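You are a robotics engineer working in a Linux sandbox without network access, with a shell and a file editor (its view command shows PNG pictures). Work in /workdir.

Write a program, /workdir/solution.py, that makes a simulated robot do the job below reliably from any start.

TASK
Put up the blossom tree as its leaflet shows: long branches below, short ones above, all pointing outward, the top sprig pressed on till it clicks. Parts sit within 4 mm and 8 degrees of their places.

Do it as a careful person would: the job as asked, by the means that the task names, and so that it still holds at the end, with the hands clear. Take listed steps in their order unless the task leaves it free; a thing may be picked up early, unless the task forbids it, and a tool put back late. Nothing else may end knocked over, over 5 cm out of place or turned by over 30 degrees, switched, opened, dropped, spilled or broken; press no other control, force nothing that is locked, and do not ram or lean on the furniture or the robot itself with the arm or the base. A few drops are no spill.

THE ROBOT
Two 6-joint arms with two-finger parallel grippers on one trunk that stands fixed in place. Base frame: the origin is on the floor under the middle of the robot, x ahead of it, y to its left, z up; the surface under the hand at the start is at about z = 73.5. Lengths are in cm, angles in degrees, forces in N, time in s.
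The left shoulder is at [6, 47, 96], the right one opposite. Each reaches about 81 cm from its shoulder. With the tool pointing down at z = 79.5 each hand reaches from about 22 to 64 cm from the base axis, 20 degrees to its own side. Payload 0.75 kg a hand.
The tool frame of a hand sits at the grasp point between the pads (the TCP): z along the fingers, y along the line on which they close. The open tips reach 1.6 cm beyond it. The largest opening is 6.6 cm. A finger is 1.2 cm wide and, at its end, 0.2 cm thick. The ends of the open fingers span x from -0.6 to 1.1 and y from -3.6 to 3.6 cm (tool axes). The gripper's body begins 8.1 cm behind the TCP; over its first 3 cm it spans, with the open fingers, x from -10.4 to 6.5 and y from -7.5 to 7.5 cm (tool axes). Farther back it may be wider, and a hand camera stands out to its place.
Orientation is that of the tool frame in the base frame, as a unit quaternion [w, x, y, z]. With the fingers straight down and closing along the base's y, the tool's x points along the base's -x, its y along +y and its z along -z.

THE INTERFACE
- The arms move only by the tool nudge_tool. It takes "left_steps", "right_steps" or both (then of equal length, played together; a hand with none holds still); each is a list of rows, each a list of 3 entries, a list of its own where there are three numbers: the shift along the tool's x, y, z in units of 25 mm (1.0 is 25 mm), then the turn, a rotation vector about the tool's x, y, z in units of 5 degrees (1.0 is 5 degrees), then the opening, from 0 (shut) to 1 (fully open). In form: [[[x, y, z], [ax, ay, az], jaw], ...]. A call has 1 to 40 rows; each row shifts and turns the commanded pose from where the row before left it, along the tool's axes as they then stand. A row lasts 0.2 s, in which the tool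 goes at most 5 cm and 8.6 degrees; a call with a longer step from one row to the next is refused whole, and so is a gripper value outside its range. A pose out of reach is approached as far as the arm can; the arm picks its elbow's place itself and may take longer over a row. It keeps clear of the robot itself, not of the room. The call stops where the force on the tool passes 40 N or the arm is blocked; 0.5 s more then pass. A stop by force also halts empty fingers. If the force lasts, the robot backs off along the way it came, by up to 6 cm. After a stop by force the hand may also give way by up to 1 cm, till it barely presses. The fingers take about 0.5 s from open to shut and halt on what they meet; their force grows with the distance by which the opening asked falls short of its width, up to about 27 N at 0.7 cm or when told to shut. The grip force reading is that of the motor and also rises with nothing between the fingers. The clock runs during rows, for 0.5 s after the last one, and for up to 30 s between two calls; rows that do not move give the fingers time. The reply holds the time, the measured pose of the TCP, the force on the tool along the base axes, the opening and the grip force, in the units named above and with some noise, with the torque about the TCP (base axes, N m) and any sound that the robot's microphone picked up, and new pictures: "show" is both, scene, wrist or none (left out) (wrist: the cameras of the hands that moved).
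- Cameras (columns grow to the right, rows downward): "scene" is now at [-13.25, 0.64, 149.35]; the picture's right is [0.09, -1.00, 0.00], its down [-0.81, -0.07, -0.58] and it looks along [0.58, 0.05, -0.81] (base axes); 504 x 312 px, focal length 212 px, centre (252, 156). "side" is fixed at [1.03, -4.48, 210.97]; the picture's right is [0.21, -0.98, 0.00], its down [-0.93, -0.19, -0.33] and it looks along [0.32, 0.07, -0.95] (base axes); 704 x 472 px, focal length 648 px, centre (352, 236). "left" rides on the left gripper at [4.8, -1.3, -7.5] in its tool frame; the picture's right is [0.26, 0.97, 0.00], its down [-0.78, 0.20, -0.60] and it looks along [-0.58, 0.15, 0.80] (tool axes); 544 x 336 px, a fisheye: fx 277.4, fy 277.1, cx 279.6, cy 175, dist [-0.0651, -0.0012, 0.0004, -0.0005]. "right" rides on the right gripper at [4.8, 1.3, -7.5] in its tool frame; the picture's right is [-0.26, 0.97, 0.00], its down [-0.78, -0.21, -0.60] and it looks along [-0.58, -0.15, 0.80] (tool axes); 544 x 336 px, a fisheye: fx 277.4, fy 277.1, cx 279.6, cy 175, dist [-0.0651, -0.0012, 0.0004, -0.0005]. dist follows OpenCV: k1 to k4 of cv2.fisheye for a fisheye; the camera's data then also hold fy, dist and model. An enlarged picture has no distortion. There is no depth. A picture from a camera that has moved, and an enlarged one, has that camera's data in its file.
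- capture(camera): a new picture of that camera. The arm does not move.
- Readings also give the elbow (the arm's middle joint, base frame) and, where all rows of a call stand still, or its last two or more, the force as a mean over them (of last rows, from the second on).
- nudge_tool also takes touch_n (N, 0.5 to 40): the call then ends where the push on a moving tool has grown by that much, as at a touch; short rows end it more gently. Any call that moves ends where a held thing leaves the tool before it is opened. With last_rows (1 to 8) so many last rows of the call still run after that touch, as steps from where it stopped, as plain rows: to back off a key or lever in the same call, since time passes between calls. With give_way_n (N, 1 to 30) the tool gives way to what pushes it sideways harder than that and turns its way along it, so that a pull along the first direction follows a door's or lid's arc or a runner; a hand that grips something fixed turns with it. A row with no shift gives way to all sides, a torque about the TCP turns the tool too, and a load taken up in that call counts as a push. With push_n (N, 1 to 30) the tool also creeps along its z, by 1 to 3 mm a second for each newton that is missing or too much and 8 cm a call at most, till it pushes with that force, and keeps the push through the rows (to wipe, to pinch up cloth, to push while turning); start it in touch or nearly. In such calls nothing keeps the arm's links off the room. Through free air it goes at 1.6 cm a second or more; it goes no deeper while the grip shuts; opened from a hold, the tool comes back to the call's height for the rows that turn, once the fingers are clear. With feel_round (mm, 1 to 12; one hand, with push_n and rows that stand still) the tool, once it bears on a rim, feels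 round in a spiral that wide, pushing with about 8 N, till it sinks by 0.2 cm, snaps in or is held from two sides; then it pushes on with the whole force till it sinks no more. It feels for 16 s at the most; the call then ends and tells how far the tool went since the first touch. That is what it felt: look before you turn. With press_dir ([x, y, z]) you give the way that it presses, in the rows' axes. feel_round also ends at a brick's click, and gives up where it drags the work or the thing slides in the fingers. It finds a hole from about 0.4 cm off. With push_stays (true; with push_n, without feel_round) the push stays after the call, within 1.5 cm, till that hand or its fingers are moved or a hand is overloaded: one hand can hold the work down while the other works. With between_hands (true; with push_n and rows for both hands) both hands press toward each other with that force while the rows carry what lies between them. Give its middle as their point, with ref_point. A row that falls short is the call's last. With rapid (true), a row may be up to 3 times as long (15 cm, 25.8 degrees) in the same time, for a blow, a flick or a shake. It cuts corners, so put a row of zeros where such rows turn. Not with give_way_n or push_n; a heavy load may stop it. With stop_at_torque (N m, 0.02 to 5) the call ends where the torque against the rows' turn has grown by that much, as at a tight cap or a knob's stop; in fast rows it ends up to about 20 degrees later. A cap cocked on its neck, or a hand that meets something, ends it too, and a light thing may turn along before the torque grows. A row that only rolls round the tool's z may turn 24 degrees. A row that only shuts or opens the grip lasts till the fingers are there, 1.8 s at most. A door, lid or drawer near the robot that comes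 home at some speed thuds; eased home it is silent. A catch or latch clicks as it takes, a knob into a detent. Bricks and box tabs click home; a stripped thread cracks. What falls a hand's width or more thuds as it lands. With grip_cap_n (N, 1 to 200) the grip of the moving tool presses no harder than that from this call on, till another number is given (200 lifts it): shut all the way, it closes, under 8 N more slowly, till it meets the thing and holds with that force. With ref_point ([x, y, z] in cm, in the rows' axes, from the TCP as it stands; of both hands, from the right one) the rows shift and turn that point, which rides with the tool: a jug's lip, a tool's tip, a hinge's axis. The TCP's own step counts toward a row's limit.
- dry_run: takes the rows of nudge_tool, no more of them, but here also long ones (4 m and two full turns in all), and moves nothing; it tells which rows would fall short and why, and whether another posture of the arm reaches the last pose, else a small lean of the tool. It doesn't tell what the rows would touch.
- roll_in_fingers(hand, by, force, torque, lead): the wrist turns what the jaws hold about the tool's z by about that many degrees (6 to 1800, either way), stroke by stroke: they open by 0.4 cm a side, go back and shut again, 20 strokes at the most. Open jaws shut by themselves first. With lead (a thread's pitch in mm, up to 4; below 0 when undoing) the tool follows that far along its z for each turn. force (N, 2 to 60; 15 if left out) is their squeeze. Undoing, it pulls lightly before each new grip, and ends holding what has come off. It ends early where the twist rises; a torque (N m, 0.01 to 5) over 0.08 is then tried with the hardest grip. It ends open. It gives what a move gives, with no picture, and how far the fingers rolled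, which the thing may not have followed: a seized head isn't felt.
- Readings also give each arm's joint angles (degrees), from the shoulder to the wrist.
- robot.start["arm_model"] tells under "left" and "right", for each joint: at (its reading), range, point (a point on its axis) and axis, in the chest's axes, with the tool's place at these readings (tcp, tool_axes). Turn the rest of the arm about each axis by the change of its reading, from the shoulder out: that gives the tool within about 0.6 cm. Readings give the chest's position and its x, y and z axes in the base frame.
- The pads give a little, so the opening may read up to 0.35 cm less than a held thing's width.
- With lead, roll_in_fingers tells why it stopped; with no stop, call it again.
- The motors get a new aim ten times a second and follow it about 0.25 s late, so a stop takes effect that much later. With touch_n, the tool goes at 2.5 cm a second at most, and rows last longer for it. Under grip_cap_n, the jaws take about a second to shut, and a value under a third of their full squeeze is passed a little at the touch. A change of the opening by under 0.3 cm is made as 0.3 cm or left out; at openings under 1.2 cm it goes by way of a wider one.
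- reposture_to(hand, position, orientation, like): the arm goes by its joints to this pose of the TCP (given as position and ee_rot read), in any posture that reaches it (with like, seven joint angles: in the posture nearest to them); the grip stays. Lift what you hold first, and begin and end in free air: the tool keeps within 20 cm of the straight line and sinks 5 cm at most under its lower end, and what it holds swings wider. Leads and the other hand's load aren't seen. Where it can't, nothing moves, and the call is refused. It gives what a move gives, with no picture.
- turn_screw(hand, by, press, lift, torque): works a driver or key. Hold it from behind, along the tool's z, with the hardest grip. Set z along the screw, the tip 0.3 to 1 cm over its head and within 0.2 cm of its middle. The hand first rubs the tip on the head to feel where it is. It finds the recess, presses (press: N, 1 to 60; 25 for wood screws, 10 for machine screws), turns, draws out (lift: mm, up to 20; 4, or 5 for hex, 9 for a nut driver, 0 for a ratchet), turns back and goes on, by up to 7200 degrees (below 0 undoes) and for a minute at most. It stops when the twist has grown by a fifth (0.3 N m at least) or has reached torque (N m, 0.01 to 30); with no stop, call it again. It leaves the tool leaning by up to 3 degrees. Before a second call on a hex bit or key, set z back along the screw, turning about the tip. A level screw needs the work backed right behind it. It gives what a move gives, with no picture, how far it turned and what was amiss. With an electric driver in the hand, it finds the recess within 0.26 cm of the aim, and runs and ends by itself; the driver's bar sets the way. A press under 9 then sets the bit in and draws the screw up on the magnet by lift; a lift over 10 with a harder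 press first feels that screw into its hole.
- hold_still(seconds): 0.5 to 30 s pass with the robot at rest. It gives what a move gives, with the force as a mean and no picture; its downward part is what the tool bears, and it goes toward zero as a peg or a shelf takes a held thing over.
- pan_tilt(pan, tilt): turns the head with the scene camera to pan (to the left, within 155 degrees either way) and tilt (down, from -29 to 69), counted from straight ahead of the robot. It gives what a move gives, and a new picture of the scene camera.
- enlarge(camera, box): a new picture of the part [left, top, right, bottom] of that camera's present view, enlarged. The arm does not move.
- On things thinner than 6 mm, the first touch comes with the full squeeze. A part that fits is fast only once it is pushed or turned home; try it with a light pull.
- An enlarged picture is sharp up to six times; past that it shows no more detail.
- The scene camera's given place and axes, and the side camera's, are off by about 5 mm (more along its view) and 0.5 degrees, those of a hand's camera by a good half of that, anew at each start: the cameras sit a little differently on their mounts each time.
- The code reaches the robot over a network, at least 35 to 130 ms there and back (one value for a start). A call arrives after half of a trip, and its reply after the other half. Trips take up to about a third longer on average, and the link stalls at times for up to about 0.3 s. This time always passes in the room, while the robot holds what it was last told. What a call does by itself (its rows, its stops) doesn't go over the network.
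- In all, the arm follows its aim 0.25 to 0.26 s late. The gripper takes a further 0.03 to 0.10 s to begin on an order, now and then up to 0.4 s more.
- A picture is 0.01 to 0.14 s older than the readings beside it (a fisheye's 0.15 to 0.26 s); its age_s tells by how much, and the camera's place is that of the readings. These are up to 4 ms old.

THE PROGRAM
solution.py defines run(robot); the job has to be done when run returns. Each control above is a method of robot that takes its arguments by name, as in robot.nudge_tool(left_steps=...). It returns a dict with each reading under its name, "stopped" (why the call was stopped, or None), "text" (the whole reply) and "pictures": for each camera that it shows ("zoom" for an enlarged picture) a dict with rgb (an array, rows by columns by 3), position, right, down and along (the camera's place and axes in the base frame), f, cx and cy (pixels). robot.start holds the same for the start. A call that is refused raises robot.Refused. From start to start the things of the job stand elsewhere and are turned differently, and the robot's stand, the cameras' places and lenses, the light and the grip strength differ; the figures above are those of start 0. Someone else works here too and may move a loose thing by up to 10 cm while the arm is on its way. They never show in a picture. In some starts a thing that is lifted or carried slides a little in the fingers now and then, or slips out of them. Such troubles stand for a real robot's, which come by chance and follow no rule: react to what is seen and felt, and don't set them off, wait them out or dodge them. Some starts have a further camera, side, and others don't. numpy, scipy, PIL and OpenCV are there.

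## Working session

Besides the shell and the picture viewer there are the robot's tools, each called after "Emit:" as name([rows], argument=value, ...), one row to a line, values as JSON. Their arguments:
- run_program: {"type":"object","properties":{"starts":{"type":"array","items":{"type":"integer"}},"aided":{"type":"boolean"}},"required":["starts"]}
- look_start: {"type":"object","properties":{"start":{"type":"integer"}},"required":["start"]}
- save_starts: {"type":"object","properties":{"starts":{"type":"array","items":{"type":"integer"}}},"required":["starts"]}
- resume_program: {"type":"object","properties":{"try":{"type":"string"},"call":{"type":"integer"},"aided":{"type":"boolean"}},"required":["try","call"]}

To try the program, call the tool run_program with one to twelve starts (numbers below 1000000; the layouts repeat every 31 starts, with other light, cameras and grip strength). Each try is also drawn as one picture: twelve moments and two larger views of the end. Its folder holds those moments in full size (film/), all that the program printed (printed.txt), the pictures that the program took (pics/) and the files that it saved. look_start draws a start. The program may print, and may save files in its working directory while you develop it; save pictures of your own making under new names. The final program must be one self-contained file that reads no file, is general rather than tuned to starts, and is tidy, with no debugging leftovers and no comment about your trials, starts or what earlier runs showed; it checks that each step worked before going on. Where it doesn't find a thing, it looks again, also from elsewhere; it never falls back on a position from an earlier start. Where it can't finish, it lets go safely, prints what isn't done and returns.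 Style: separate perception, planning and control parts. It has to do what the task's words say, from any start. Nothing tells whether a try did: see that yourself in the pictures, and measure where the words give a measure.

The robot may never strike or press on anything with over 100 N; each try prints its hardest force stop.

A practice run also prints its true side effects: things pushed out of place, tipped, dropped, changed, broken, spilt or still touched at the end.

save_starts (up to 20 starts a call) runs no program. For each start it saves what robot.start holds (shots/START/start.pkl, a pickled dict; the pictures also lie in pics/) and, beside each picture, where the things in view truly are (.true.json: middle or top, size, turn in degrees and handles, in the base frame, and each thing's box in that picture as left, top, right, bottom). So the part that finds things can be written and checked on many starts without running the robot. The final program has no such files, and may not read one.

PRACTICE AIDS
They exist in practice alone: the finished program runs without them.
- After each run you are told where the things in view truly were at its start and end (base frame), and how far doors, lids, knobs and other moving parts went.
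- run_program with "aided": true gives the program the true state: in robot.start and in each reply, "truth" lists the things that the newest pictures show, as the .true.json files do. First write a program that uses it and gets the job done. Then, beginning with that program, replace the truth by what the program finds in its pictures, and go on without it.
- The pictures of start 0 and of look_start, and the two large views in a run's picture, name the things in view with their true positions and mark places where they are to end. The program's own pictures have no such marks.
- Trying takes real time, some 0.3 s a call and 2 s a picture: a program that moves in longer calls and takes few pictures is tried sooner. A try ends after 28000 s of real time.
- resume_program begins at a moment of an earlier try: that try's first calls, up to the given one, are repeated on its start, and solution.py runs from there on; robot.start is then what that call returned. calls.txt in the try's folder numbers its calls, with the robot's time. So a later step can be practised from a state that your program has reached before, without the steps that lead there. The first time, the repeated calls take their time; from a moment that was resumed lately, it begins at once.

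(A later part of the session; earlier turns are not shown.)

```bash
cd /workdir; cat src/m_skills.py
```

```text
from l_plan import *

PARKED = {hand: inverse(hand, frame([30, 46 * SIDE[hand], 110], [0.2, 0, -1], [-1, 0, 0]))[0] for hand in HANDS}
IN_HAND, SLID = spread(0.1, 1.5), spread([0.6, 0.6, 0.05], [0.3, 0.3, 3])
PRESS_FORCES = (5, 9, 13, 17, 21, 25, 29)


def grip_force(model, grasp):
    """Blossoms, and the sprig's thin cap, are held lightly."""
    return LIGHT_GRIP if grasp.rough or model is SPRIG else FULL_GRIP


class Moves:
    """Moves the arms through the room, and the hands' cameras to where they see."""

    def __init__(self, robot):
        self.room = Room()
        self.robot = Link(robot, self.room)
        self.arms = {hand: Arm(self.robot, self.room, hand) for hand in HANDS}
        self.eyes, self.planner = Eyes(self.robot, self.room), Planner(self.room)

    def reach(self, hand, opening=0.0):
        room, load, bounds = self.room, self.room.load(hand), None
        span, A = room.belief.span(("joints", hand)), np.zeros((6, len(room.belief.cov)))
        A[:, span] = jacobian(hand, room.posture(hand), room.tool(hand)[:3, 3])
        margin = np.clip(2 * room.belief.doubt(A)[0] - 1.5, 0, 3)
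        if load:
            middle, edge = apply(room.belief.value[load], [load.model.shape.middle]), room.place(room.board)[0, 3] - BOARD_HALF[0]
            load, bounds = carry(room.belief.value[load], load.model.shape.balls), lambda T: apply(T, middle)[..., 0, 0] - edge + SAFE_GAP
        return Reach(hand, room.obstacles(hand), max(opening, room.openings[hand]), load, bounds, margin)

    def in_the_way(self, hand, postures):
        """Whether the other arm stands too near to these postures."""
        room, load = self.room, self.room.load(hand)
        load = load and carry(room.belief.value[load], load.model.shape.balls)
        return Reach(hand, room.limbs([OTHER[hand]]), FULL_OPENING, load).gap(np.array(postures), 5.0).min() < 3

    def route(self, hand, q, opening=0.0):
        arm = self.arms[hand]
        if arm.adrift:
            arm.anchor()
        return self.reach(hand, opening).route(arm.q, q)

    def run(self, hand, path, rest=1):
        """Follow a route; an arm that stalls on the way, as it may with a straight wrist, sets out anew."""
        arm, loaded, goal = self.arms[hand], self.room.load(hand), path[-1]
        for _ in range(3):
            arm.follow(path, 0.7 if loaded else 1.0, rest, corners=True)
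            self.room.belief.loosen(("joints", hand), np.full(6, np.radians(0.05) * min(travel(path[0], goal) / 30, 1)))
            if self.emptied(hand):
                raise Setback(f"the {loaded.model.name} has slipped out of the {hand} hand")
            if apart(arm.tool, forward(hand, goal))[0] < 2 and np.abs(arm.q - goal).max() < 0.3:
                return
            arm.adrift = True
            if abs(arm.q[4]) > 0.1 or not (path := self.route(hand, goal, arm.asked)):
                break
        raise Setback(f"the {hand} arm did not get where it was sent")

    def emptied(self, hand):
        return self.room.load(hand) and self.room.openings[hand] < 0.25

    def go(self, hand, q, opening=0.0, also=()):
        """Bring an arm to a posture; the other one is parked first if it stands in the way of it, or of the postures to come."""
        idle = not self.room.load(OTHER[hand])
        path = None if idle and self.in_the_way(hand, [q, *also]) else self.route(hand, q, opening)
        if path is None and idle:
            self.park(OTHER[hand])
            path = self.route(hand, q, opening)
        if path is None:
            raise Setback(f"the {hand} arm finds no free way")
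        self.run(hand, path)

    def park(self, hand):
        if travel(self.arms[hand].q, PARKED[hand]) > 5:
            path = self.route(hand, PARKED[hand])
            if path is None:
                raise Setback(f"the {hand} arm finds no way back")
            self.run(hand, path)

    def swing_aside(self):
        """Raise both hands from where they start, and swing them out of the view."""
        for hand, arm in self.arms.items():
            arm.anchor()
            raised = nearest_posture(hand, shift(z=max(0, 108 - arm.tool[2, 3])) @ arm.tool, arm.q)
            arm.follow([arm.q, raised, PARKED[hand]], corners=True)

    def retreat(self, hand):
        """Take a hand straight out of a tight spot: upward with a load, else the way its fingers point."""
        arm, load = self.arms[hand], self.room.load(hand)
        if not load and arm.asked == 0:
            arm.grip(self.room.openings[hand] + PLAY)
        reach = self.reach(hand)
        if reach.gap(arm.q) < 0.8:
            goals = [shift(z=LIFT) @ arm.tool, shift(z=LIFT / 2) @ arm.tool @ shift(z=-BACK / 2), arm.tool @ shift(z=-BACK)]
            paths = [line(hand, arm.q, goal) for goal in goals]
            gains = [reach.gap(path[1:]).mean() - 9 * (not in_range(path[-1], 2)) for path in paths] + np.eye(3)[0 if load else 2] * 0.3
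            if gains.max() > reach.gap(arm.q):
                arm.follow(paths[gains.argmax()], free=False)

    def face(self, hand, points, used, **options):
        """Bring a hand's camera to where it sees the points from a new side, which is added to those used."""
        room, arm = self.room, self.arms[hand]
        reach = self.reach(hand, FULL_OPENING)
        for q in reach.viewpoints(arm.q, points, room.obstacles(hand), used, **options):
            path = self.route(hand, q, FULL_OPENING)
            if path:
                arm.asked = FULL_OPENING if reach.gap(arm.q) > 1 else arm.asked
                self.run(hand, path, rest=2)
                used.append(unit(self.eyes.eye(hand)[:3, 3] - points.mean(0)))
                return True
        return False

    def marks(self, body):
        return apply(self.room.place(body), LANDMARKS[body.model.name])

    def shoot(self, cameras, centre, radius):
        return [view for camera in cameras for view in self.eyes.shoot(camera, centre, radius)]

    def picture(self, cameras, body):
        shape = body.model.shape
        return self.shoot(cameras, self.room.middle(body), 0.5 * (shape.high - shape.low).max() + 2.5)


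class Skills(Moves):
    """Picks parts up, passes them from hand to hand, lays them down, and sets them in."""

    def come_up(self, hand, body, grasp, q):
        """Go to a posture a little way off a thing, and come up to it under the camera's eye."""
        room, arm, pads = self.room, self.arms[hand], apply(inv(grasp.tool), grasp.point)
        arm.asked = grasp.width + PLAY
        self.go(hand, q, arm.asked, [nearest_posture(hand, room.place(body) @ grasp.tool, q)])
        views = self.picture([hand] + [body.hand] * bool(body.hand), body)
        if not self.eyes.track(views, {body: spread(0.2, 1.5)}) and max(self.eyes.presence(views, body, paint) for paint in (None, "bloom")) < 0.5:
            raise Setback(f"the {body.model.name} is not where it was")
        goal = room.place(body) @ grasp.tool
        far, angle = apart(arm.tool, goal @ shift(z=-BACK), pads)
        if far > 1.5 or angle > 12:
            raise Setback(f"the {body.model.name} has moved")
        arm.slide(goal @ shift(z=-2.4))
        arm.settle(goal @ shift(z=-2.4), -goal[:3, 2], pads, 0.2)
        arm.slide(goal, free=False, slack=0.8)

    def poke(self, pick):
        """Push a lying part along with the fingertips; where it really ends has to be seen afterwards."""
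        arm, body = self.arms[pick.hand], pick.body
        body.sure = False
        self.come_up(pick.hand, body, pick.grasp, pick.posture)
        arm.slide(pose(p=pick.stroke) @ arm.tool, 0.4, free=False, slack=2.0)
        self.room.belief.put(body, pick.end, spread([2, 2, 0.3], [10, 10, 25]))
        arm.slide(arm.tool @ shift(z=-BACK), 1.0, free=False, slack=2.0)

    def fetch(self, hand, body, grasp, q, gently=False):
        """Come up to a thing and shut the fingers on it; a gentle grip that keeps ending too wide will do as a rough one."""
        room, arm = self.room, self.arms[hand]
        self.come_up(hand, body, grasp, q)
        held = arm.grip(0, LIGHT_GRIP if gently else grip_force(body.model, grasp))
        widest = max(grasp.width, KNOB_WIDTH - 0.2) + 0.25 if gently else grasp.width + 0.6
        if gently and held >= widest and self.planner.missed(body) > 1:
            grasp = grasp._replace(width=held, rough=True)
        if not (0.4 < held if grasp.rough else 0.45 * grasp.width < held < widest):
            self.let_go(hand, grasp)
            raise Setback(f"the fingers missed the {body.model.name}")
        if not body.hand:
            room.belief.value[body] = pose(p=-arm.tool[:3, 1] * apply(inv(arm.tool) @ room.place(body), grasp.point)[1]) @ room.place(body)
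        room.belief.hand_to(body, hand, room.joints)
        room.belief.loosen(body, spread(0.3, 8) if grasp.rough else spread(0.15, 4), grasp.point)
        body.grasp, body.failures = grasp, 0

    def let_go(self, hand, grasp):
        arm = self.arms[hand]
        if body := self.room.load(hand):
            self.room.belief.hand_to(body, None, self.room.joints)
        arm.grip(grasp.width + PLAY)
        arm.slide(arm.tool @ shift(z=-BACK), 1.0, free=False, slack=2.0)

    def squeeze(self, body):
        self.arms[body.hand].grip(0, grip_force(body.model, body.grasp))

    def draw_out(self, body):
        """Ease a lightly held peg out of its hole; held off its axis it would wedge, so then it is rocked on the way."""
        room, hand, name = self.room, body.hand, body.model.name
        arm, start, axis = self.arms[hand], room.place(body), unit(np.cross(UP, body.grasp.point)) * (norm(body.grasp.point[:2]) > 0.5)
        sway = 0.25 * norm(axis) * unit((arm.tool[:3, 3] - SHOULDER[hand]) * [1, 1, 0])
        try:
            for heights in np.linspace(0, DEPTH[name] + 1.4, 121 if axis.any() else 11)[1:].reshape(5, -1):
                phases = 2 * np.pi * np.linspace(0, 1, len(heights) + 1)[1:]
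                rocked = [moved(np.eye(4), np.r_[height * UP, axis * np.radians(2 + 3 * np.sin(2 * phase))], TIPS[name] + UP)
                          for height, phase in zip(heights, phases)]
                tools = [pose(p=sway * np.sin(3 * phase)) @ start @ T @ inv(room.belief.value[body]) for T, phase in zip(rocked, phases)]
                arm.glide(along(hand, arm.q, tools), tools[-1], 1.3, free=False)
            self.squeeze(body)
            self.measure(body)
            if room.plugged(body):
                raise Setback(f"the {name} sticks in its hole")
        except Setback:
            if room.plugged(body):
                arm.relax()
                body.sure = False
                self.let_go(hand, body.grasp)
            raise

    def pick_up(self, pick):
        arm, body, plugged = self.arms[pick.hand], pick.body, self.room.plugged(pick.body)
        self.planner.misses.append(self.room.middle(body))
        body.sure = False
        self.fetch(pick.hand, body, pick.grasp, pick.posture, gently=plugged)
        if plugged:
            self.draw_out(body)
        else:
            arm.slide(shift(z=LIFT) @ arm.tool, 0.8, rest=2, free=False, slack=1.5)
            self.measure(body)
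        self.planner.misses.pop()

    def measure(self, body):
        """Learn how a part lies in the hand: with that hand's camera, and with the other's if that is not enough."""
        hand, used = body.hand, []
        for attempt in range(4):
            if self.emptied(hand):
                break
            helped = attempt > 0 and self.face(OTHER[hand], self.marks(body), used, rise=(0, 80))
            if attempt > 0 and not helped:
                self.go(hand, self.planner.waiting_place(body))
            body.sure = self.eyes.track(self.picture([OTHER[hand]] * helped + [hand, "scene"], body), {body: IN_HAND})
            if body.sure:
                return
        raise Setback(f"the {body.model.name} can't be made out in the hand")

    def hand_over(self, body, grasp, offered, poised):
        giver, taker, given = body.hand, OTHER[body.hand], body.grasp
        self.go(giver, offered)
        self.fetch(taker, body, grasp, nearest_posture(taker, self.room.place(body) @ grasp.tool @ shift(z=-BACK), poised))
        body.sure = False
        self.let_go(giver, given)
        if not self.eyes.track(self.picture([giver, taker, "scene"], body), {body: 2 * IN_HAND}):
            self.measure(body)
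        body.sure = True

    def lay_down(self, body):
        room, hand = self.room, body.hand
        self.go(hand, self.planner.resting_place(body))
        self.eyes.track(self.picture([hand, "scene"], body), {body: IN_HAND})
        arm, fingers = self.arms[hand], carry(room.tool(hand), gripper(body.grasp.width + PLAY).balls)
        drop = min(room.floor_gap(body.model, room.place(body)[None])[0], (fingers[:, 2] - fingers[:, 3]).min() - BOARD_TOP)
        arm.slide(shift(z=-drop) @ arm.tool, free=False, slack=LIFT)
        body.sure = False
        self.let_go(hand, body.grasp)

    def slide_tree(self, pick, move):
        """Slide the pot over the board, holding it by the trunk; the soft arm trails, and is led on by as much."""
        room, arm = self.room, self.arms[pick.hand]
        seat, height = inv(room.place(room.pot)) @ room.place(room.trunk), room.place(room.pot)[2, 3]
        self.fetch(pick.hand, room.trunk, pick.grasp, pick.posture)
        try:
            goal = move @ arm.tool
            arm.slide(goal, 0.4, free=False, slack=4.0)
            arm.slide(pose(p=(goal - arm.tool)[:3, 3] * [0.8, 0.8, 0]) @ goal, 0.4, free=False, slack=6.0)
        finally:
            arm.relax()
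            self.let_go(pick.hand, pick.grasp)
            pot = room.place(room.trunk) @ inv(seat)
            room.belief.put(room.pot, upright([[*pot[:2, 3], height, yaw_of(pot)]])[0], SLID)
            room.belief.tie(room.trunk, room.pot, seat, STANDING)
        if not self.eyes.track(self.picture([pick.hand, "scene"], room.trunk), dict.fromkeys([room.trunk, room.pot], STANDING)):
            raise Setback("the tree is not where it was slid to")

    def over(self, body, seat, height):
        """The tool pose that holds a part at that height over its seat."""
        return self.room.place(self.room.host(body.model)) @ seat @ shift(z=height) @ inv(self.room.belief.value[body])

    def offset(self, body, seat):
        """Where a part's tip is, from where it will be once the part is seated."""
        tip = TIPS[body.model.name]
        return apply(inv(self.room.place(self.room.host(body.model)) @ seat) @ self.room.place(body), tip) - tip

    def mouth(self, body, seat):
        return apply(self.room.place(self.room.host(body.model)) @ seat, TIPS[body.model.name]) + DEPTH[body.model.name] * UP

    def compare(self, body, seat):
        """Look at a part and its seat together, with all cameras; True if both were seen."""
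        views = self.shoot([*HANDS, "scene"], self.mouth(body, seat) + UP, 10 if body.model is TRUNK else 6.5)
        if body.hand is None:
            return self.eyes.track_in_seat(views, body, seat)
        return self.eyes.track(views, {body: IN_HAND, self.room.host(body.model): STANDING})

    def attend(self, watcher, body, seat):
        """Move a hand's camera about until a part and its seat are seen together; if they aren't, the arms' offsets are in doubt too."""
        mouth = self.mouth(body, seat)
        points, used = mouth + np.outer([-0.8, 0.2, 1.2, 2.2, 3.2][body.model is TRUNK:], UP), [unit(self.eyes.eye(OTHER[watcher])[:3, 3] - mouth)]
        for _ in range(3):
            self.face(watcher, points, used, distance=(14, 22), rise=(10, 50))
            if self.compare(body, seat):
                return
        for hand in HANDS:
            self.room.belief.loosen(("joints", hand), np.full(6, np.radians(0.5)))
        raise Setback(f"the {body.model.name} and its seat can't be made out together")

    def enter(self, body, seat):
        """From over its seat, lower a part's tip into the mouth; True if it went in."""
        arm, depth = self.arms[body.hand], DEPTH[body.model.name]
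        high = self.over(body, seat, depth + 0.7)
        far, angle = apart(arm.tool, high)
        if far > 2.5 or angle > 12:
            raise Setback(f"the {body.model.name} or its seat has moved")
        arm.slide(high, 0.4, slack=2.0)
        if not self.compare(body, seat):
            self.attend(OTHER[body.hand], body, seat)
        low = self.over(body, seat, depth + 0.3)
        arm.slide(low, 0.4, slack=2.0)
        arm.settle(low, UP, apply(self.room.belief.value[body], TIPS[body.model.name]), 0.07)
        for deep in (0.7, 1.2):
            arm.slide(self.over(body, seat, depth - deep), 0.3, rest=2, free=False, slack=2.0)
            self.compare(body, seat)
            if self.inside(body, seat, 0.3, 0.35) or not self.inside(body, seat, 0.1, 0.2):
                break
        return self.inside(body, seat, 0.3, 0.35)

    def inside(self, body, seat, deep, wide):
        """Whether a part's tip is that deep under the mouth of its seat, and within that distance of its axis."""
        offset = self.offset(body, seat)
        return offset[2] < DEPTH[body.model.name] - deep and norm(offset[:2]) < wide

    def push_home(self, body, seat):
        for height in (-0.15, -0.4, -0.7):
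            self.arms[body.hand].slide(self.over(body, seat, height), 0.3, rest=2, free=False, slack=3.0)
            if self.offset(body, seat)[2] < 0.2:
                return
            self.compare(body, seat)

    def press(self, body, seat):
        """Press the sprig down, harder step by step and keeping it straight, till it clicks."""
        arm, goal, lean = self.arms[body.hand], self.over(body, seat, 0), np.zeros(6)
        tip = self.room.place(body)[:3, 3]
        for force in PRESS_FORCES:
            sunk = -self.offset(body, seat)[2]
            if self.room.clicked or sunk > 0.7:
                break
            if force > LIGHT_GRIP:
                arm.grip(0, 1.2 * force)
            straight = nearest_posture(body.hand, shift(z=-sunk) @ goal, arm.q)
            lean += 0.7 * (straight - arm.q)
            arm.follow([arm.q, straight + lean], rest=3, free=False, force=(tip, -force * UP))
        arm.relax((tip, -2 * UP))

    def fix(self, body, seat):
        """Bring a part that has entered its seat home, let go of it, and see that it sits."""
        room, hand = self.room, body.hand
        try:
            self.push_home(body, seat)
            if body.model is SPRIG and self.inside(body, seat, 0.6, 0.4):
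                self.press(body, seat)
        finally:
            if self.inside(body, seat, 0.6, 0.8):
                body.sure, body.failures = False, 0
                self.let_go(hand, body.grasp)
        if body.hand:
            raise Setback(f"the {body.model.name} does not go down")
        if not self.compare(body, seat):
            self.attend(OTHER[hand], body, seat)
        body.sure = True
        room.book()
        if room.lodging(body):
            raise Setback(f"the {body.model.name} is not home yet")

    def revisit(self, body, watcher):
        """See whether, and how deep, a part sits in the seat where it was last."""
        try:
            self.attend(watcher, body, self.room.lodging(body).seat)
        except Setback:
            body.failures += 1
            if body.failures > 2:
                self.room.forget(body)
            raise
        body.sure = True
        self.room.book()

    def push_in(self, pick):
        """Grip a part that stands out of its seat, and bring it home."""
        seat = self.room.lodging(pick.body).seat
        pick.body.sure = False
        self.fetch(pick.hand, pick.body, pick.grasp, pick.posture)
        self.fix(pick.body, seat)

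    def insert(self, body, seat, q):
        """Set a part into its seat, while the other hand's camera looks on."""
        self.go(body.hand, q, also=[nearest_posture(body.hand, self.over(body, seat, 0), q)])
        self.attend(OTHER[body.hand], body, seat)
        self.room.clicked = False
        if not any(self.enter(body, seat) for _ in range(4)):
            raise Setback(f"the {body.model.name} does not go in")
        self.fix(body, seat)
```

```bash
cd /workdir; cat src/n_job.py; ls shots | head -50; ls shots/0 2>/dev/null; ls runs/036_start162; df -h . | tail -1
```

```text
from m_skills import *

MOST_STEPS, MOST_SETBACKS, MOST_SEARCHES, MOST_RECOUNTS = 150, 30, 4, 2
TALLEST = BOARD_TOP + 9.5
SEARCH_SPOTS = [(0, 0), (2, -19), (2, 19), (-22, -17), (-22, 17), (-22, 0), (-24, -36), (-24, 36), (0, -38), (0, 38)]


class Impasse(Exception):
    """The job can't be finished."""


class Job(Skills):
    """Keeps the picture of the room up to date, and builds the tree in the leaflet's order."""

    def __init__(self, robot):
        super().__init__(robot)
        self.uncalibrated, self.sightings = list(HANDS), dict.fromkeys(HANDS, 0)
        self.surveyed, self.searches, self.recounts = False, 0, 0

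    def nearer_hand(self, point):
        """The free hand that is best placed to look at a point."""
        return min((hand for hand in HANDS if not self.room.load(hand)), key=lambda hand: norm(point - SHOULDER[hand]))

    def stand_clear(self):
        """Take both hands out of the scene camera's view; one with a load waits over an open spot."""
        room = self.room
        if load := room.held():
            self.squeeze(load)
            load.sure = False
            if self.emptied(load.hand):
                room.belief.hand_to(load, None, room.joints)
                if load is room.trunk or not room.lodging(load):
                    room.forget(load)
        hands = sorted(HANDS, key=lambda hand: bool(room.load(hand)))
        for hand in hands:
            self.retreat(hand)
        for hand in sorted(hands, key=lambda hand: (bool(room.load(hand)), -self.reach(hand).gap(room.posture(hand), 8.0))):
            if room.load(hand):
                self.go(hand, self.planner.waiting_place(room.load(hand)))
            else:
                self.park(hand)

    def update(self, views):
        """Find, in a far view, what isn't known."""
        room, eyes = self.room, self.eyes
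        for body, find in ((room.pot, eyes.find_pot), (room.trunk, eyes.find_trunk)):
            if not room.known(body):
                find(views)
        room.book()
        eyes.find_parts(views)

    def survey(self):
        """Look over the whole table with the scene camera, and check what is known against it."""
        room, eyes = self.room, self.eyes
        eyes.turn_head(*RANDOM.uniform(-4, 4, 2) * ("scene" in eyes.lenses))
        views = [eyes.panorama()]
        eyes.find_board(views[0])
        if not room.known(room.board):
            raise Setback("the board can't be made out")
        for body in (room.pot, room.trunk):
            if room.known(body) and not body.hand:
                before = room.place(body)
                if eyes.track(views, {body: 2 * STANDING}) or eyes.presence(views, body) > -1:
                    body.sure = body.sure and apart(before, room.place(body))[0] < 0.7
                else:
                    room.forget(body)
        self.update(views)
        if room.known(room.trunk):
            eyes.check_tree(views)
        self.surveyed = True

    def calibrate(self):
        """Learn the arms' offsets from views of the trunk and the pot."""
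        room = self.room
        targets = [body for body in (room.trunk, room.trunk, room.trunk, room.pot, room.trunk) if room.known(body)]
        for hand in self.uncalibrated[:] if targets else ():
            used, lost = [], 0
            for body in 2 * targets:
                if self.sightings[hand] < 5 and self.face(hand, self.marks(body), used, distance=(22, 30), above=TALLEST):
                    seen = self.eyes.track(self.picture([hand], body), {body: 0.2 * STANDING})
                    self.sightings[hand], lost = self.sightings[hand] + seen, 0 if seen else lost + 1
                    if lost == 2:
                        raise Setback(f"the {body.model.name} is not where it was")
            if self.sightings[hand] < 3:
                raise Setback(f"the {hand} hand's camera has seen too little")
            self.uncalibrated.remove(hand)
            self.park(hand)

    def inspect(self, body):
        """Take two close views of a loose thing, or of the place where it was."""
        room, centre, used, views = self.room, self.room.middle(body), [], []
        nearer, marks = self.nearer_hand(centre), np.r_[self.marks(body), apply(room.place(body), [body.model.heart] * 2) + 3 * UP]
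        for hand in (nearer, nearer, OTHER[nearer], OTHER[nearer]):
            if len(views) < 2 and self.face(hand, marks, used, distance=(19, 28), above=TALLEST):
                views += self.shoot([hand], centre, 11 if body is room.trunk else 9)
        if body is room.trunk and views:
            if not self.eyes.track(views, {body: spread(0.3, 3)}):
                self.eyes.find_trunk(views)
            body.sure = room.known(body)
        elif len(views) == 2:
            self.eyes.find_parts(views, centre)
        room.book()

    def take_stock(self):
        """Look closely at each loose thing that isn't known for sure; it takes both hands, free and calibrated."""
        room, visited = self.room, []
        while not self.uncalibrated and not room.held():
            bodies = room.loose() + [room.trunk] * (room.known(room.trunk) and not room.planted)
            doubtful = [body for body in bodies if not body.sure and sum(norm(spot - room.middle(body)) < 4 for spot in visited) < 3]
            if not doubtful:
                return
            body = min(doubtful, key=lambda body: room.middle(body)[1])
            visited.append(room.middle(body))
            self.inspect(body)

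    def search(self, kinds):
        """Go over the table with the hands' cameras till these kinds of things are all there."""
        room = self.room
        if self.searches == MOST_SEARCHES:
            raise Impasse("not found: " + ", ".join(model.name for model in kinds))
        self.searches, self.surveyed = self.searches + 1, False
        for x, y in SEARCH_SPOTS:
            centre = apply(room.place(room.board), [x, y, 2])
            hand = self.nearer_hand(centre)
            if self.face(hand, centre + circle(8, 0, 6), [], distance=(32, 42), rise=(50, 89)) and (views := self.shoot([hand], centre, 17)):
                self.update(views)
                self.take_stock()
            if not kinds & room.missing():
                return
        for part in room.loose():
            part.sure = False

    def deliver(self, body):
        """Bring a held part a step nearer to its place; one that has no way there is laid down."""
        room, planner = self.room, self.planner
        body.failures += 1
        if body.model is not room.due() or body.failures > 4:
            return self.lay_down(body)
        if not body.sure:
            self.measure(body)
        seats = planner.seats(body.model)
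        cost, seat, q = (np.inf, None, None) if body.grasp.rough or on_peg(body.model, body.grasp.point) else planner.best_put(body, seats)
        if cost > HAND_OVER:
            takes = planner.takes(body, planner.outlook(body.model, seats, [body]))
            for k in np.argsort(takes)[:6]:
                grasp = grasps_for(body.model).each[k]
                if takes[k] + 0.5 < min(cost, 2 * DETOUR) and (meeting := planner.meeting(body, grasp)):
                    return self.hand_over(body, grasp, *meeting)
        return self.insert(body, seat, q) if np.isfinite(cost) else self.lay_down(body)

    def advance(self):
        """Take the next step."""
        room = self.room
        self.calibrate()
        self.take_stock()
        missing, lodged = room.missing(), next((body for body in [room.trunk] + room.parts if room.lodging(body)), None)
        if missing & {POT, TRUNK}:
            self.search(missing & {POT, TRUNK})
        elif room.held():
            self.deliver(room.held())
        elif lodged and lodged.sure:
            self.push_in(self.planner.firm_pick(lodged))
        elif lodged:
            self.revisit(lodged, self.nearer_hand(room.middle(lodged)))
        elif room.due() in missing or missing and not self.searches:
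            self.search(missing)
        elif room.due():
            self.take_next()

    def take_next(self):
        room, planner = self.room, self.planner
        pick, aside = planner.next_pick()
        if not pick.body:
            raise Setback(f"no {room.due().name} can be got at")
        if pick.stroke is not None:
            planner.pokes_left, self.surveyed = planner.pokes_left - 1, False
            return self.poke(pick)
        if aside and pick.body is room.trunk:
            planner.slides_left -= 1
            return self.slide_tree(pick, planner.slide.leg)
        self.pick_up(pick)
        if aside:
            self.lay_down(pick.body)

    def finished(self):
        """Whether the tree stands complete; a part that still lies about casts doubt on those of its kind on the tree."""
        room = self.room
        if room.due() or not room.parts or self.recounts == MOST_RECOUNTS:
            return not room.due()
        self.recounts += 1
        self.take_stock()
        for index in list(room.mounted):
            if any(part.sure and part.model is PLACES[index][0] for part in room.parts):
                room.doubt(index)
        return False

    def work(self):
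        """Go on until a fresh look shows the tree standing; after a setback, stand clear and look again."""
        room, setbacks = self.room, 0
        for _ in range(MOST_STEPS):
            try:
                if not (self.surveyed and room.due()):
                    if room.known(room.board):
                        self.stand_clear()
                    self.survey()
                    if self.finished():
                        return
                self.advance()
            except Setback as setback:
                print(f"Setback: {setback}.")
                setbacks, self.surveyed = setbacks + 1, False
                if setbacks == MOST_SETBACKS:
                    break
        raise Impasse("too many attempts")

    def give_up(self):
        """Lay down what is held, take the hands away, and tell what isn't done."""
        room = self.room
        for hand in HANDS if room.known(room.board) else ():
            with suppress(Setback):
                if room.load(hand):
                    self.lay_down(room.load(hand))
                self.retreat(hand)
                self.park(hand)
        undone = ["trunk"] * (not room.planted) + [model.name for index, (model, _) in enumerate(PLACES) if index not in room.mounted]
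        print("Not mounted:", ", ".join(undone))


def run(robot):
    job = Job(robot)
    try:
        job.swing_aside()
        job.work()
        print("The tree stands, and the sprig has clicked on.")
    except (Impasse, Setback) as reason:
        print(f"Giving up: {reason}.")
        job.give_up()
0
1
10
11
12
13
14
15
16
17
18
19
2
3
4
5
6
7
8
9
pics
start.pkl
calls.txt
ck
cmds.pkl
dump
film.png
log.txt
ov
printed.txt
solution.py
/dev/vda        252G  3.8G   78G   5% /
```

```bash
cd /workdir; sed -n 1,140p src/g_world.py; grep -n "def snap" -A32 src/f_vision.py; grep -n "def agreement" -A22 src/f_vision.py
```

```text
from f_vision import *

SHOT_SLACK, HOME = spread(0.03, 0.1), 0.25
STANDING, IN_SEAT = spread([0.15, 0.15, 0.03], [0.3, 0.3, 1]), spread([0.04, 0.04, 0.4], 1.5)
TABLE = Shape([block([0, -40, TABLE_TOP - BOARD_TOP - 5], [36, 90, 5]), block([45, 0, 40], [12, 120, 60])])
ROBOT = Shape([block([-12, 0, 70], [30, 70, 13.5]), block([-10, 0, 110], [12, 18, 40], 2)])


def twists(F, point):
    """How a point moves and turns for each small step of the frame F along and about its own axes."""
    R = F[:3, :3]
    return np.block([[R, np.cross(R.T, point - F[:3, 3]).T], [np.zeros((3, 3)), R]])


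class Body:
    """One thing of the kit, lying in the room or held in a hand."""

    def __init__(self, model):
        self.model = self.form = model
        self.hand, self.grasp, self.sure, self.failures = None, None, False, 0


class Lodging(NamedTuple):
    """A seat that a thing has entered, and how far the thing still stands out of it."""
    index: int
    seat: np.ndarray
    height: float


class Belief:
    """An extended Kalman filter over the joints' offsets, the cameras' mounts and the things' poses."""

    def __init__(self):
        self.value, self.cov = {}, np.zeros((0, 0))
        for hand in HANDS:
            self.put(("joints", hand), np.zeros(6), np.radians([1.5, 1.5, 1.5, 2.5, 2.5, 2.5]))
            self.put(hand, np.eye(4), spread(0.3, 0.4))
        self.put("scene", np.eye(4), spread([0.5, 0.5, 1.0], 0.5))

    def copy(self):
        twin = Belief.__new__(Belief)
        twin.value, twin.cov = dict(self.value), self.cov.copy()
        return twin

    def span(self, key):
        first = 6 * list(self.value).index(key)
        return slice(first, first + 6)

    def put(self, key, value, sigma):
        """Set a part of the state anew; a body's doubt is about its middle, in the axes of the room or of its hand."""
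        if key not in self.value:
            self.cov = np.pad(self.cov, (0, 6))
        self.value[key] = value
        at = self.span(key)
        self.cov[at], self.cov[:, at] = 0, 0
        self.loosen(key, sigma)

    def loosen(self, key, sigma, pivot=None):
        """Add doubt; a body may turn about a point of its own."""
        at, L = self.span(key), np.eye(6)
        if pivot is not None:
            L = twists(pose(p=apply(self.value[key], pivot)), apply(self.value[key], key.model.shape.middle))
        self.cov[at, at] += (L * np.square(sigma)) @ L.T

    def drop(self, key):
        at = self.span(key)
        self.cov = np.delete(np.delete(self.cov, at, 0), at, 1)
        del self.value[key]

    def nudge(self, step):
        for key, s in zip(list(self.value), step.reshape(-1, 6)):
            T = self.value[key]
            if isinstance(key, Body):
                self.value[key] = moved(T, s, apply(T, key.model.shape.middle))
            else:
                self.value[key] = T + s if T.ndim == 1 else T @ pose(rot(s[3:]), s[:3])

    def tool(self, hand, joints):
        return forward(hand, joints[hand] + self.value["joints", hand])

    def camera(self, view):
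        base = self.tool(view.camera, view.joints) @ camera_mount(view.camera) if view.camera in HANDS else view.given
        return base @ self.value[view.camera] @ self.value.get(view, np.eye(4))

    def place(self, body, joints):
        return self.value[body] if body.hand is None else self.tool(body.hand, joints) @ self.value[body]

    def swing(self, body, joints, point):
        """How a point that rides on the body moves and turns in the room with each part of the state."""
        middle, A = apply(self.place(body, joints), body.model.shape.middle), np.zeros((6, len(self.cov)))
        A[:, self.span(body)] = twists(pose(self.tool(body.hand, joints)[:3, :3] if body.hand else None, middle), point)
        if body.hand:
            A[:, self.span(("joints", body.hand))] = jacobian(body.hand, joints[body.hand] + self.value["joints", body.hand], point)
        return A

    def sway(self, view, body):
        """The same for the body's middle as the view's camera sees it."""
        middle = apply(self.place(body, view.joints), body.model.shape.middle)
        A = self.swing(body, view.joints, middle)
        for key in (view.camera, view):
            if key in self.value:
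                A[:, self.span(key)] = -twists(self.camera(view), middle)
        if view.camera in HANDS:
            A[:, self.span(("joints", view.camera))] -= jacobian(view.camera, view.joints[view.camera] + self.value["joints", view.camera], middle)
        return A

    def doubt(self, A):
        """The size, in cm and in degrees, of the error of a pose that changes with the state as A tells."""
        variance = np.diag(A @ self.cov @ A.T)
        return np.sqrt(variance[:3].sum()), np.degrees(np.sqrt(variance[3:].sum()))

    def hand_to(self, body, hand, joints):
        """From now on the body rides in that hand, or rests in the room."""
        T, at = self.place(body, joints), self.span(body)
        middle, F = apply(T, body.model.shape.middle), np.eye(len(self.cov))
        F[at] = self.swing(body, joints, middle)
        if hand:
            tool = self.tool(hand, joints)
            F[at, self.span(("joints", hand))] -= jacobian(hand, joints[hand] + self.value["joints", hand], middle)
            F[at], T = np.kron(np.eye(2), tool[:3, :3].T) @ F[at], inv(tool) @ T
        self.value[body], self.cov, body.hand = T, F @ self.cov @ F.T, hand
        self.loosen(body, spread(0.02, 0.1))

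    def tie(self, body, host, seat, sigma):
        """Set a body on a seat of its host, so that it shares the host's doubt."""
        self.value[body], F = self.value[host] @ seat, np.eye(len(self.cov))
        F[self.span(body)] = self.swing(host, None, apply(self.value[body], body.model.shape.middle))
        self.cov = F @ self.cov @ F.T
        self.loosen(body, sigma, np.zeros(3))

    def trace(self, pairs, guesses, reaches=(0.2, 0.12, 0.08)):
        """Fit outlines for pairs of (view, body, test of what hides it), starting from guessed poses of the bodies.

        Returns the new belief, and for each pair the lengths of edge matched and open to view."""
        new = self.copy()
        views = list(dict.fromkeys(pair[0] for pair in pairs))
        for view in views:
            new.put(view, np.eye(4), SHOT_SLACK)
        prior, total = np.linalg.inv(new.cov), np.zeros(len(new.cov))
        for reach in (None, *reaches):
172:def snap(model, shots, T, screens, reaches=(0.45, 0.3, 0.2, 0.12, 0.08)):
173-    """Pull a pose onto the edges in the shots (view, camera pose); also gives the lengths matched and open to view."""
174-    tether, total = np.diag(spread(0.2, 5) ** -2), np.zeros(6)
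175-    for reach in reaches:
176-        marks = [view.edges(model, inv(camera) @ T, reach, hides) for (view, camera), hides in zip(shots, screens)]
177-        for _ in range(2):
178-            H, g, lengths = map(sum, zip(*(edge_terms(view, camera, T, model, m, reach) for (view, camera), m in zip(shots, marks))))
179-            step = -np.linalg.solve(H + tether, g + tether @ total)
180-            T, total = moved(T, step, apply(T, model.shape.middle)), total + step
181-    return T, lengths / len(shots)
182-
183-
184-def agreement(model, shots, T, blur, paint=None):
185-    """How well (cm2) the colours in the shots, or just one, suit the model at each pose of a stack."""
186-    points, layers, weights = model.looks
187-    total = np.zeros(len(T))
188-    for view, camera in shots:
189-        for first in range(0, len(T), 2000):
190-            M = (inv(camera) @ T[first:first + 2000]).astype(np.float32)
191-            toward = -(apply(M, [model.shape.middle]) @ M[:, :3, :3])[:, 0]
192-            side = (toward @ model.SIDES.T).argmax(1)
193-            X = points[side] @ np.swapaxes(M[:, :3, :3], 1, 2) + M[:, None, :3, 3]
194-            uv = view.centre.astype(np.float32) + np.float32(view.f) * X[..., :2] / np.maximum(X[..., 2:], 1)
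195-            counted = True if paint is None else layers[side] == PAINTS.index(paint)
196-            total[first:first + 2000] += (view.read(view.evidence(blur), layers[side], uv) * counted).sum(1) * weights[side]
197-    return total / len(shots)
198-
199-
200-def jiggle(T, about, steps):
201-    """Each pose shifted and turned, about a point of the thing, by its row of steps."""
202-    out, pivot = T.copy(), apply(T, [about])[:, 0]
203-    out[:, :3, :3] = rot(steps[:, 3:]) @ T[:, :3, :3]
204-    out[:, :3, 3] = pivot + steps[:, :3] - out[:, :3, :3] @ about
184:def agreement(model, shots, T, blur, paint=None):
185-    """How well (cm2) the colours in the shots, or just one, suit the model at each pose of a stack."""
186-    points, layers, weights = model.looks
187-    total = np.zeros(len(T))
188-    for view, camera in shots:
189-        for first in range(0, len(T), 2000):
190-            M = (inv(camera) @ T[first:first + 2000]).astype(np.float32)
191-            toward = -(apply(M, [model.shape.middle]) @ M[:, :3, :3])[:, 0]
192-            side = (toward @ model.SIDES.T).argmax(1)
193-            X = points[side] @ np.swapaxes(M[:, :3, :3], 1, 2) + M[:, None, :3, 3]
194-            uv = view.centre.astype(np.float32) + np.float32(view.f) * X[..., :2] / np.maximum(X[..., 2:], 1)
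195-            counted = True if paint is None else layers[side] == PAINTS.index(paint)
196-            total[first:first + 2000] += (view.read(view.evidence(blur), layers[side], uv) * counted).sum(1) * weights[side]
197-    return total / len(shots)
198-
199-
200-def jiggle(T, about, steps):
201-    """Each pose shifted and turned, about a point of the thing, by its row of steps."""
202-    out, pivot = T.copy(), apply(T, [about])[:, 0]
203-    out[:, :3, :3] = rot(steps[:, 3:]) @ T[:, :3, :3]
204-    out[:, :3, 3] = pivot + steps[:, :3] - out[:, :3, :3] @ about
205-    return out
206-
```

```bash
cd /workdir; sed -n 1,150p src/f_vision.py; cat src/d_models.py | sed -n 1,138p | grep -n "class \|def \|\"\"\""
```

```text
from e_kit import *

# For each paint, with the board at BOARD_TINT: mean and spread of lightness ln(G), warmth ln(R/B) and hue ln(RB/GG),
# then the slopes of warmth on lightness, of hue on lightness and of hue on warmth.
BOARD_TINT = np.array([0.23, -0.37, 4.75])
COLOURS = {
    "bark": (4.08, 0.74, -0.07, 0.27, 0.07, 0.03, -0.14, -0.0, -0.16),
    "peg": (4.49, 0.2, -0.04, 0.24, 0.07, 0.024, -0.19, -0.0, -0.09),
    "bloom": (4.44, 1.72, -1.16, 0.41, 0.19, 0.182, 0.03, -0.15, -0.71),
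    "socket": (4.47, 0.42, -0.98, 0.42, 0.15, 0.151, -0.13, 0.04, -0.07),
    "moss": (4.52, 0.55, -0.87, 0.23, 0.12, 0.124, 0.02, -0.05, -0.16),
    "glaze": (4.09, -0.27, 0.24, 0.24, 0.21, 0.045, 0.08, -0.1, -0.15),
    "holder": (4.38, 0.76, -0.14, 0.36, 0.08, 0.034, -0.21, 0.01, -0.23),
    "board": (4.75, 0.6, -0.14, 0.21, 0.05, 0.022, -0.07, -0.03, -0.11),
    "table": (4.03, 0.81, 0.1, 0.23, 0.14, 0.032, -0.39, -0.01, -0.17),
    "finger": (3.52, 0.28, -0.01, 0.37, 0.15, 0.054, -0.18, -0.04, -0.15),
    "paper": (5.19, 0.17, -0.05, 0.22, 0.06, 0.023, -0.1, -0.0, -0.22),
    "hole": (2.3, 0.6, -0.1, 0.35, 0.5, 0.3, 0, 0, 0),
}
LOOK_ALIKES = {"bark": [("holder", 0.25), ("table", 0.15)], "socket": [("moss", 0.5)], "moss": [("socket", 0.5)], "glaze": [("peg", 0.5), ("paper", 0.5)],
               "peg": [("paper", 0.4)]}
CLOSE_ENOUGH, EDGE_SPACING = 0.045, 3.0


def sample(image, uv):
    uv = uv.astype(np.float32, copy=False)
    return cv2.remap(image, uv[..., 0], uv[..., 1], cv2.INTER_LINEAR, borderMode=cv2.BORDER_REPLICATE)


def tints(rgb):
    L = np.log(rgb.astype(np.float32) + 4)
    return np.stack([L[..., 0] - L[..., 1], L[..., 2] - L[..., 1], L[..., 1]], -1)


def board_tint(rgb):
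    """The colour of the board in a picture, or None if it shows little of it."""
    t = tints(cv2.blur(rgb, (5, 5))[::4, ::4]).reshape(-1, 3)
    hue = t[:, 0] + t[:, 1]
    board = (hue < -0.04) & (hue > -0.3) & (t[:, 0] > 0.04) & (t[:, 1] < -0.18) & (t[:, 2] > 4.1)
    return np.median(t[board], 0) if board.mean() > 0.2 else None


class View:
    """A pinhole picture, with the chance of each paint at each pixel."""

    def __init__(self, picture, camera, tint, distance, joints, openings):
        self.camera, self.joints, self.openings = camera, joints, openings
        self.f, self.centre = picture["f"], np.array([picture["cx"], picture["cy"]]) - 0.5
        self.given = frame(picture["position"], picture["along"], picture["right"])
        self.size, self.scale = np.array(picture["rgb"].shape[1::-1]), self.f / distance
        self.smooth = cv2.GaussianBlur(picture["rgb"].astype(np.float32), (0, 0), 0.8)
        self.shrink = min(0.75, 14 / self.scale)
        small = cv2.resize(self.smooth, None, fx=self.shrink, fy=self.shrink, interpolation=cv2.INTER_AREA)
        r, b, light = np.moveaxis(tints(small) - (tint - BOARD_TINT).astype(np.float32), -1, 0)
        features = light, np.minimum(r - b, 1.8), cv2.GaussianBlur(np.maximum(r + b, -1.3), (0, 0), 0.5)
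        chance = {}
        for paint, numbers in COLOURS.items():
            mean, sigma, slope = np.reshape(numbers, (3, 3)).astype(np.float32)
            light, warmth, hue = (x - m for x, m in zip(features, mean))
            miss = sum((x / s) ** 2 for x, s in zip((light, warmth - slope[0] * light, hue - slope[1] * light - slope[2] * warmth), sigma))
            chance[paint] = (1 + miss / 8) ** -5.5 / sigma.prod()
        total = sum(chance.values())
        self.chance = np.array([(chance[paint] + sum(share * chance[twin] for twin, share in LOOK_ALIKES.get(paint, ()))) / total for paint in PAINTS])
        self.uncover()

    def pixel(self, X):
        return self.centre + self.f * X[..., :2] / np.maximum(X[..., 2:], 1)

    def holds(self, uv, margin=3):
        return ((uv > margin) & (uv < self.size - 1 - margin)).all(-1)

    def layer(self, paint):
        return self.chance[PAINTS.index(paint)]

    def blurred(self, image, cm):
        return cv2.GaussianBlur(image, (0, 0), cm * self.scale * self.shrink)

    def read(self, stack, layer, uv):
        """Values from a stack of maps, each point from its own layer."""
        spot = np.clip((uv + 0.5) * np.float32(self.shrink) - 0.5, 0, np.array(stack.shape[:0:-1], np.float32) - 1)
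        spot[..., 1] += layer * stack.shape[1]
        return sample(stack.reshape(-1, stack.shape[2]), spot)

    def depth(self, things, camera, swell=0.0):
        """A rough map of the distance to the things (shape, pose)."""
        depth = np.full(self.chance.shape[1:], 999, np.float32)
        balls = np.concatenate([np.zeros((0, 4))] + [carry(inv(camera) @ T, shape.balls) for shape, T in things])
        balls = balls[balls[:, 2] > balls[:, 3] + 3]
        balls = balls[np.argsort(-balls[:, 2])]
        spots = np.round((self.pixel(balls[:, :3]) + 0.5) * self.shrink - 0.5).astype(int)
        for spot, (_, _, z, radius) in zip(spots.tolist(), balls):
            cv2.circle(depth, spot, int(max(radius + swell, 0) * self.f / z * self.shrink), z, -1)
        return depth

    def screen(self, things, camera):
        """A test of which points, in the camera's frame, lie behind or inside the things."""
        depth = self.depth(things, camera, -0.05)[None]

        def hides(Y):
            inside = clearance(things, np.c_[apply(camera, Y), np.zeros(len(Y))][:, None], 0.0) < -0.15
            return inside | (self.read(depth, 0, self.pixel(Y)[None])[0] < Y[:, 2] - 0.3)
        return hides

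    def uncover(self):
        self.covered, self.maps = np.zeros(self.chance.shape[1:], bool), {}

    def cover(self, things, camera, nearer_than=900, swell=0.25):
        """Take the pixels of things already known out of the search."""
        self.covered, self.maps = self.covered | (self.depth(things, camera, swell) < nearer_than), {}

    def evidence(self, blur):
        """Maps of how well each pixel suits a point of each paint of the kit, then a point beside that paint."""
        if blur not in self.maps:
            hidden = self.layer("finger") + 0.6 * self.layer("bloom") + 0.6 * self.layer("hole")
            stack = np.concatenate([np.minimum(2 * self.chance[:KIT_PAINTS] - 1 + hidden, 1), -self.chance[:KIT_PAINTS]])
            stack[PAINTS.index("peg")] += 0.7 * self.layer("holder")
            stack[:, self.covered] = 0
            for image in stack:
                image[...] = self.blurred(image, blur)
            stack[:, [0, -1]] = stack[:, :, [0, -1]] = 0
            self.maps[blur] = stack
        return self.maps[blur]

    def edges(self, model, T, reach, hides=None):
        """Seek the model's outline near where the pose T puts it: points, edge pixels, normals, found, and not hidden."""
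        X, along, outward, paint = model.outline(inv(T)[:3, 3], EDGE_SPACING / self.scale)
        Y = apply(T, X)
        uv = self.pixel(Y)
        keep = self.holds(uv, 5) & (Y[:, 2] > 3)
        if hides and keep.any():
            keep &= ~hides(Y)
        X, along, outward, paint, uv = X[keep], along[keep], outward[keep], paint[keep, None], uv[keep]
        if not len(X):
            return X, uv, uv, keep[:0], keep[:0]
        tangent = unit(self.pixel(apply(T, X + 0.01 * along)) - uv)
        normal = tangent[:, ::-1] * [-1, 1]
        out = np.sign(((self.pixel(apply(T, X + 0.01 * outward)) - uv) * normal).sum(1))
        normal *= np.where(out < 0, -1, 1)[:, None]
        reach = round(max(2, reach * self.scale))
        s = np.arange(-reach - 1, reach + 1.01, 0.5)
        spots = uv[:, None] + normal[:, None] * s[:, None]
        profile = sum(sample(self.smooth, spots + k * tangent[:, None]) for k in (-1.5, 0, 1.5)) / 3
        slope = (profile[:, 2:] - profile[:, :-2]) / (profile.mean((1, 2))[:, None, None] + 10)
        grey = slope.mean(2)
        strength = np.sqrt(grey ** 2 + 4 * ((slope - grey[..., None]) ** 2).sum(2))
        a, b, c, s, spots = strength[:, :-2], strength[:, 1:-1], strength[:, 2:], s[2:-2], spots[:, 2:-2]
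        beside = [spots + k * normal[:, None] * max(2.0, 0.1 * self.scale) for k in (-1, 1)]
        inner, outer = (self.read(self.chance, paint, at) for at in beside)
        suits = np.where(out[:, None] == 0, np.minimum(inner, outer), inner * (1 - 0.5 * outer))
        suits = np.where(paint == PAINTS.index("hole"), grey[:, 1:-1] > 0, suits)
8:def square(half, z, corner=0.0):
9:    """A ring of points round a square, with rounded corners if wanted."""
15:def circle(radius, z, count=16):
20:class Solid:
21:    """An exact convex body, lofted through rings of points: its planes, and its edges with the planes beside them."""
23:    def __init__(self, rings, paint, creases=True, traced=True, joined=(), at=np.eye(4)):
42:class Hollow(Solid):
43:    """A square mouth in a top face: its lower edge shows where the wall faces the eye, else its upper edge."""
45:    def __init__(self, upper, lower, depth, paint, at):
56:def limb(path, radii, paint="bark", **options):
57:    """Round solids along a bent line."""
65:def sphere_points(count):
71:class Model:
72:    """A thing of the kit: exact solids for tracing edges, and a rough painted shape for all else."""
75:    def __init__(self, name, solids, pieces, mark=None, cell=0.3):
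87:    def squeezed(self, direction, ratio):
88:        """The model as it looks when a grip has narrowed it."""
94:    def outline(self, eye, spacing):
95:        """Points on the edges that an eye sees: place, direction, outward side (zero on a crease) and paint."""
115:    def looks(self):
116:        """For each side that it may be seen from: points, and their colour layers and weights, on it and just beside it."""
```

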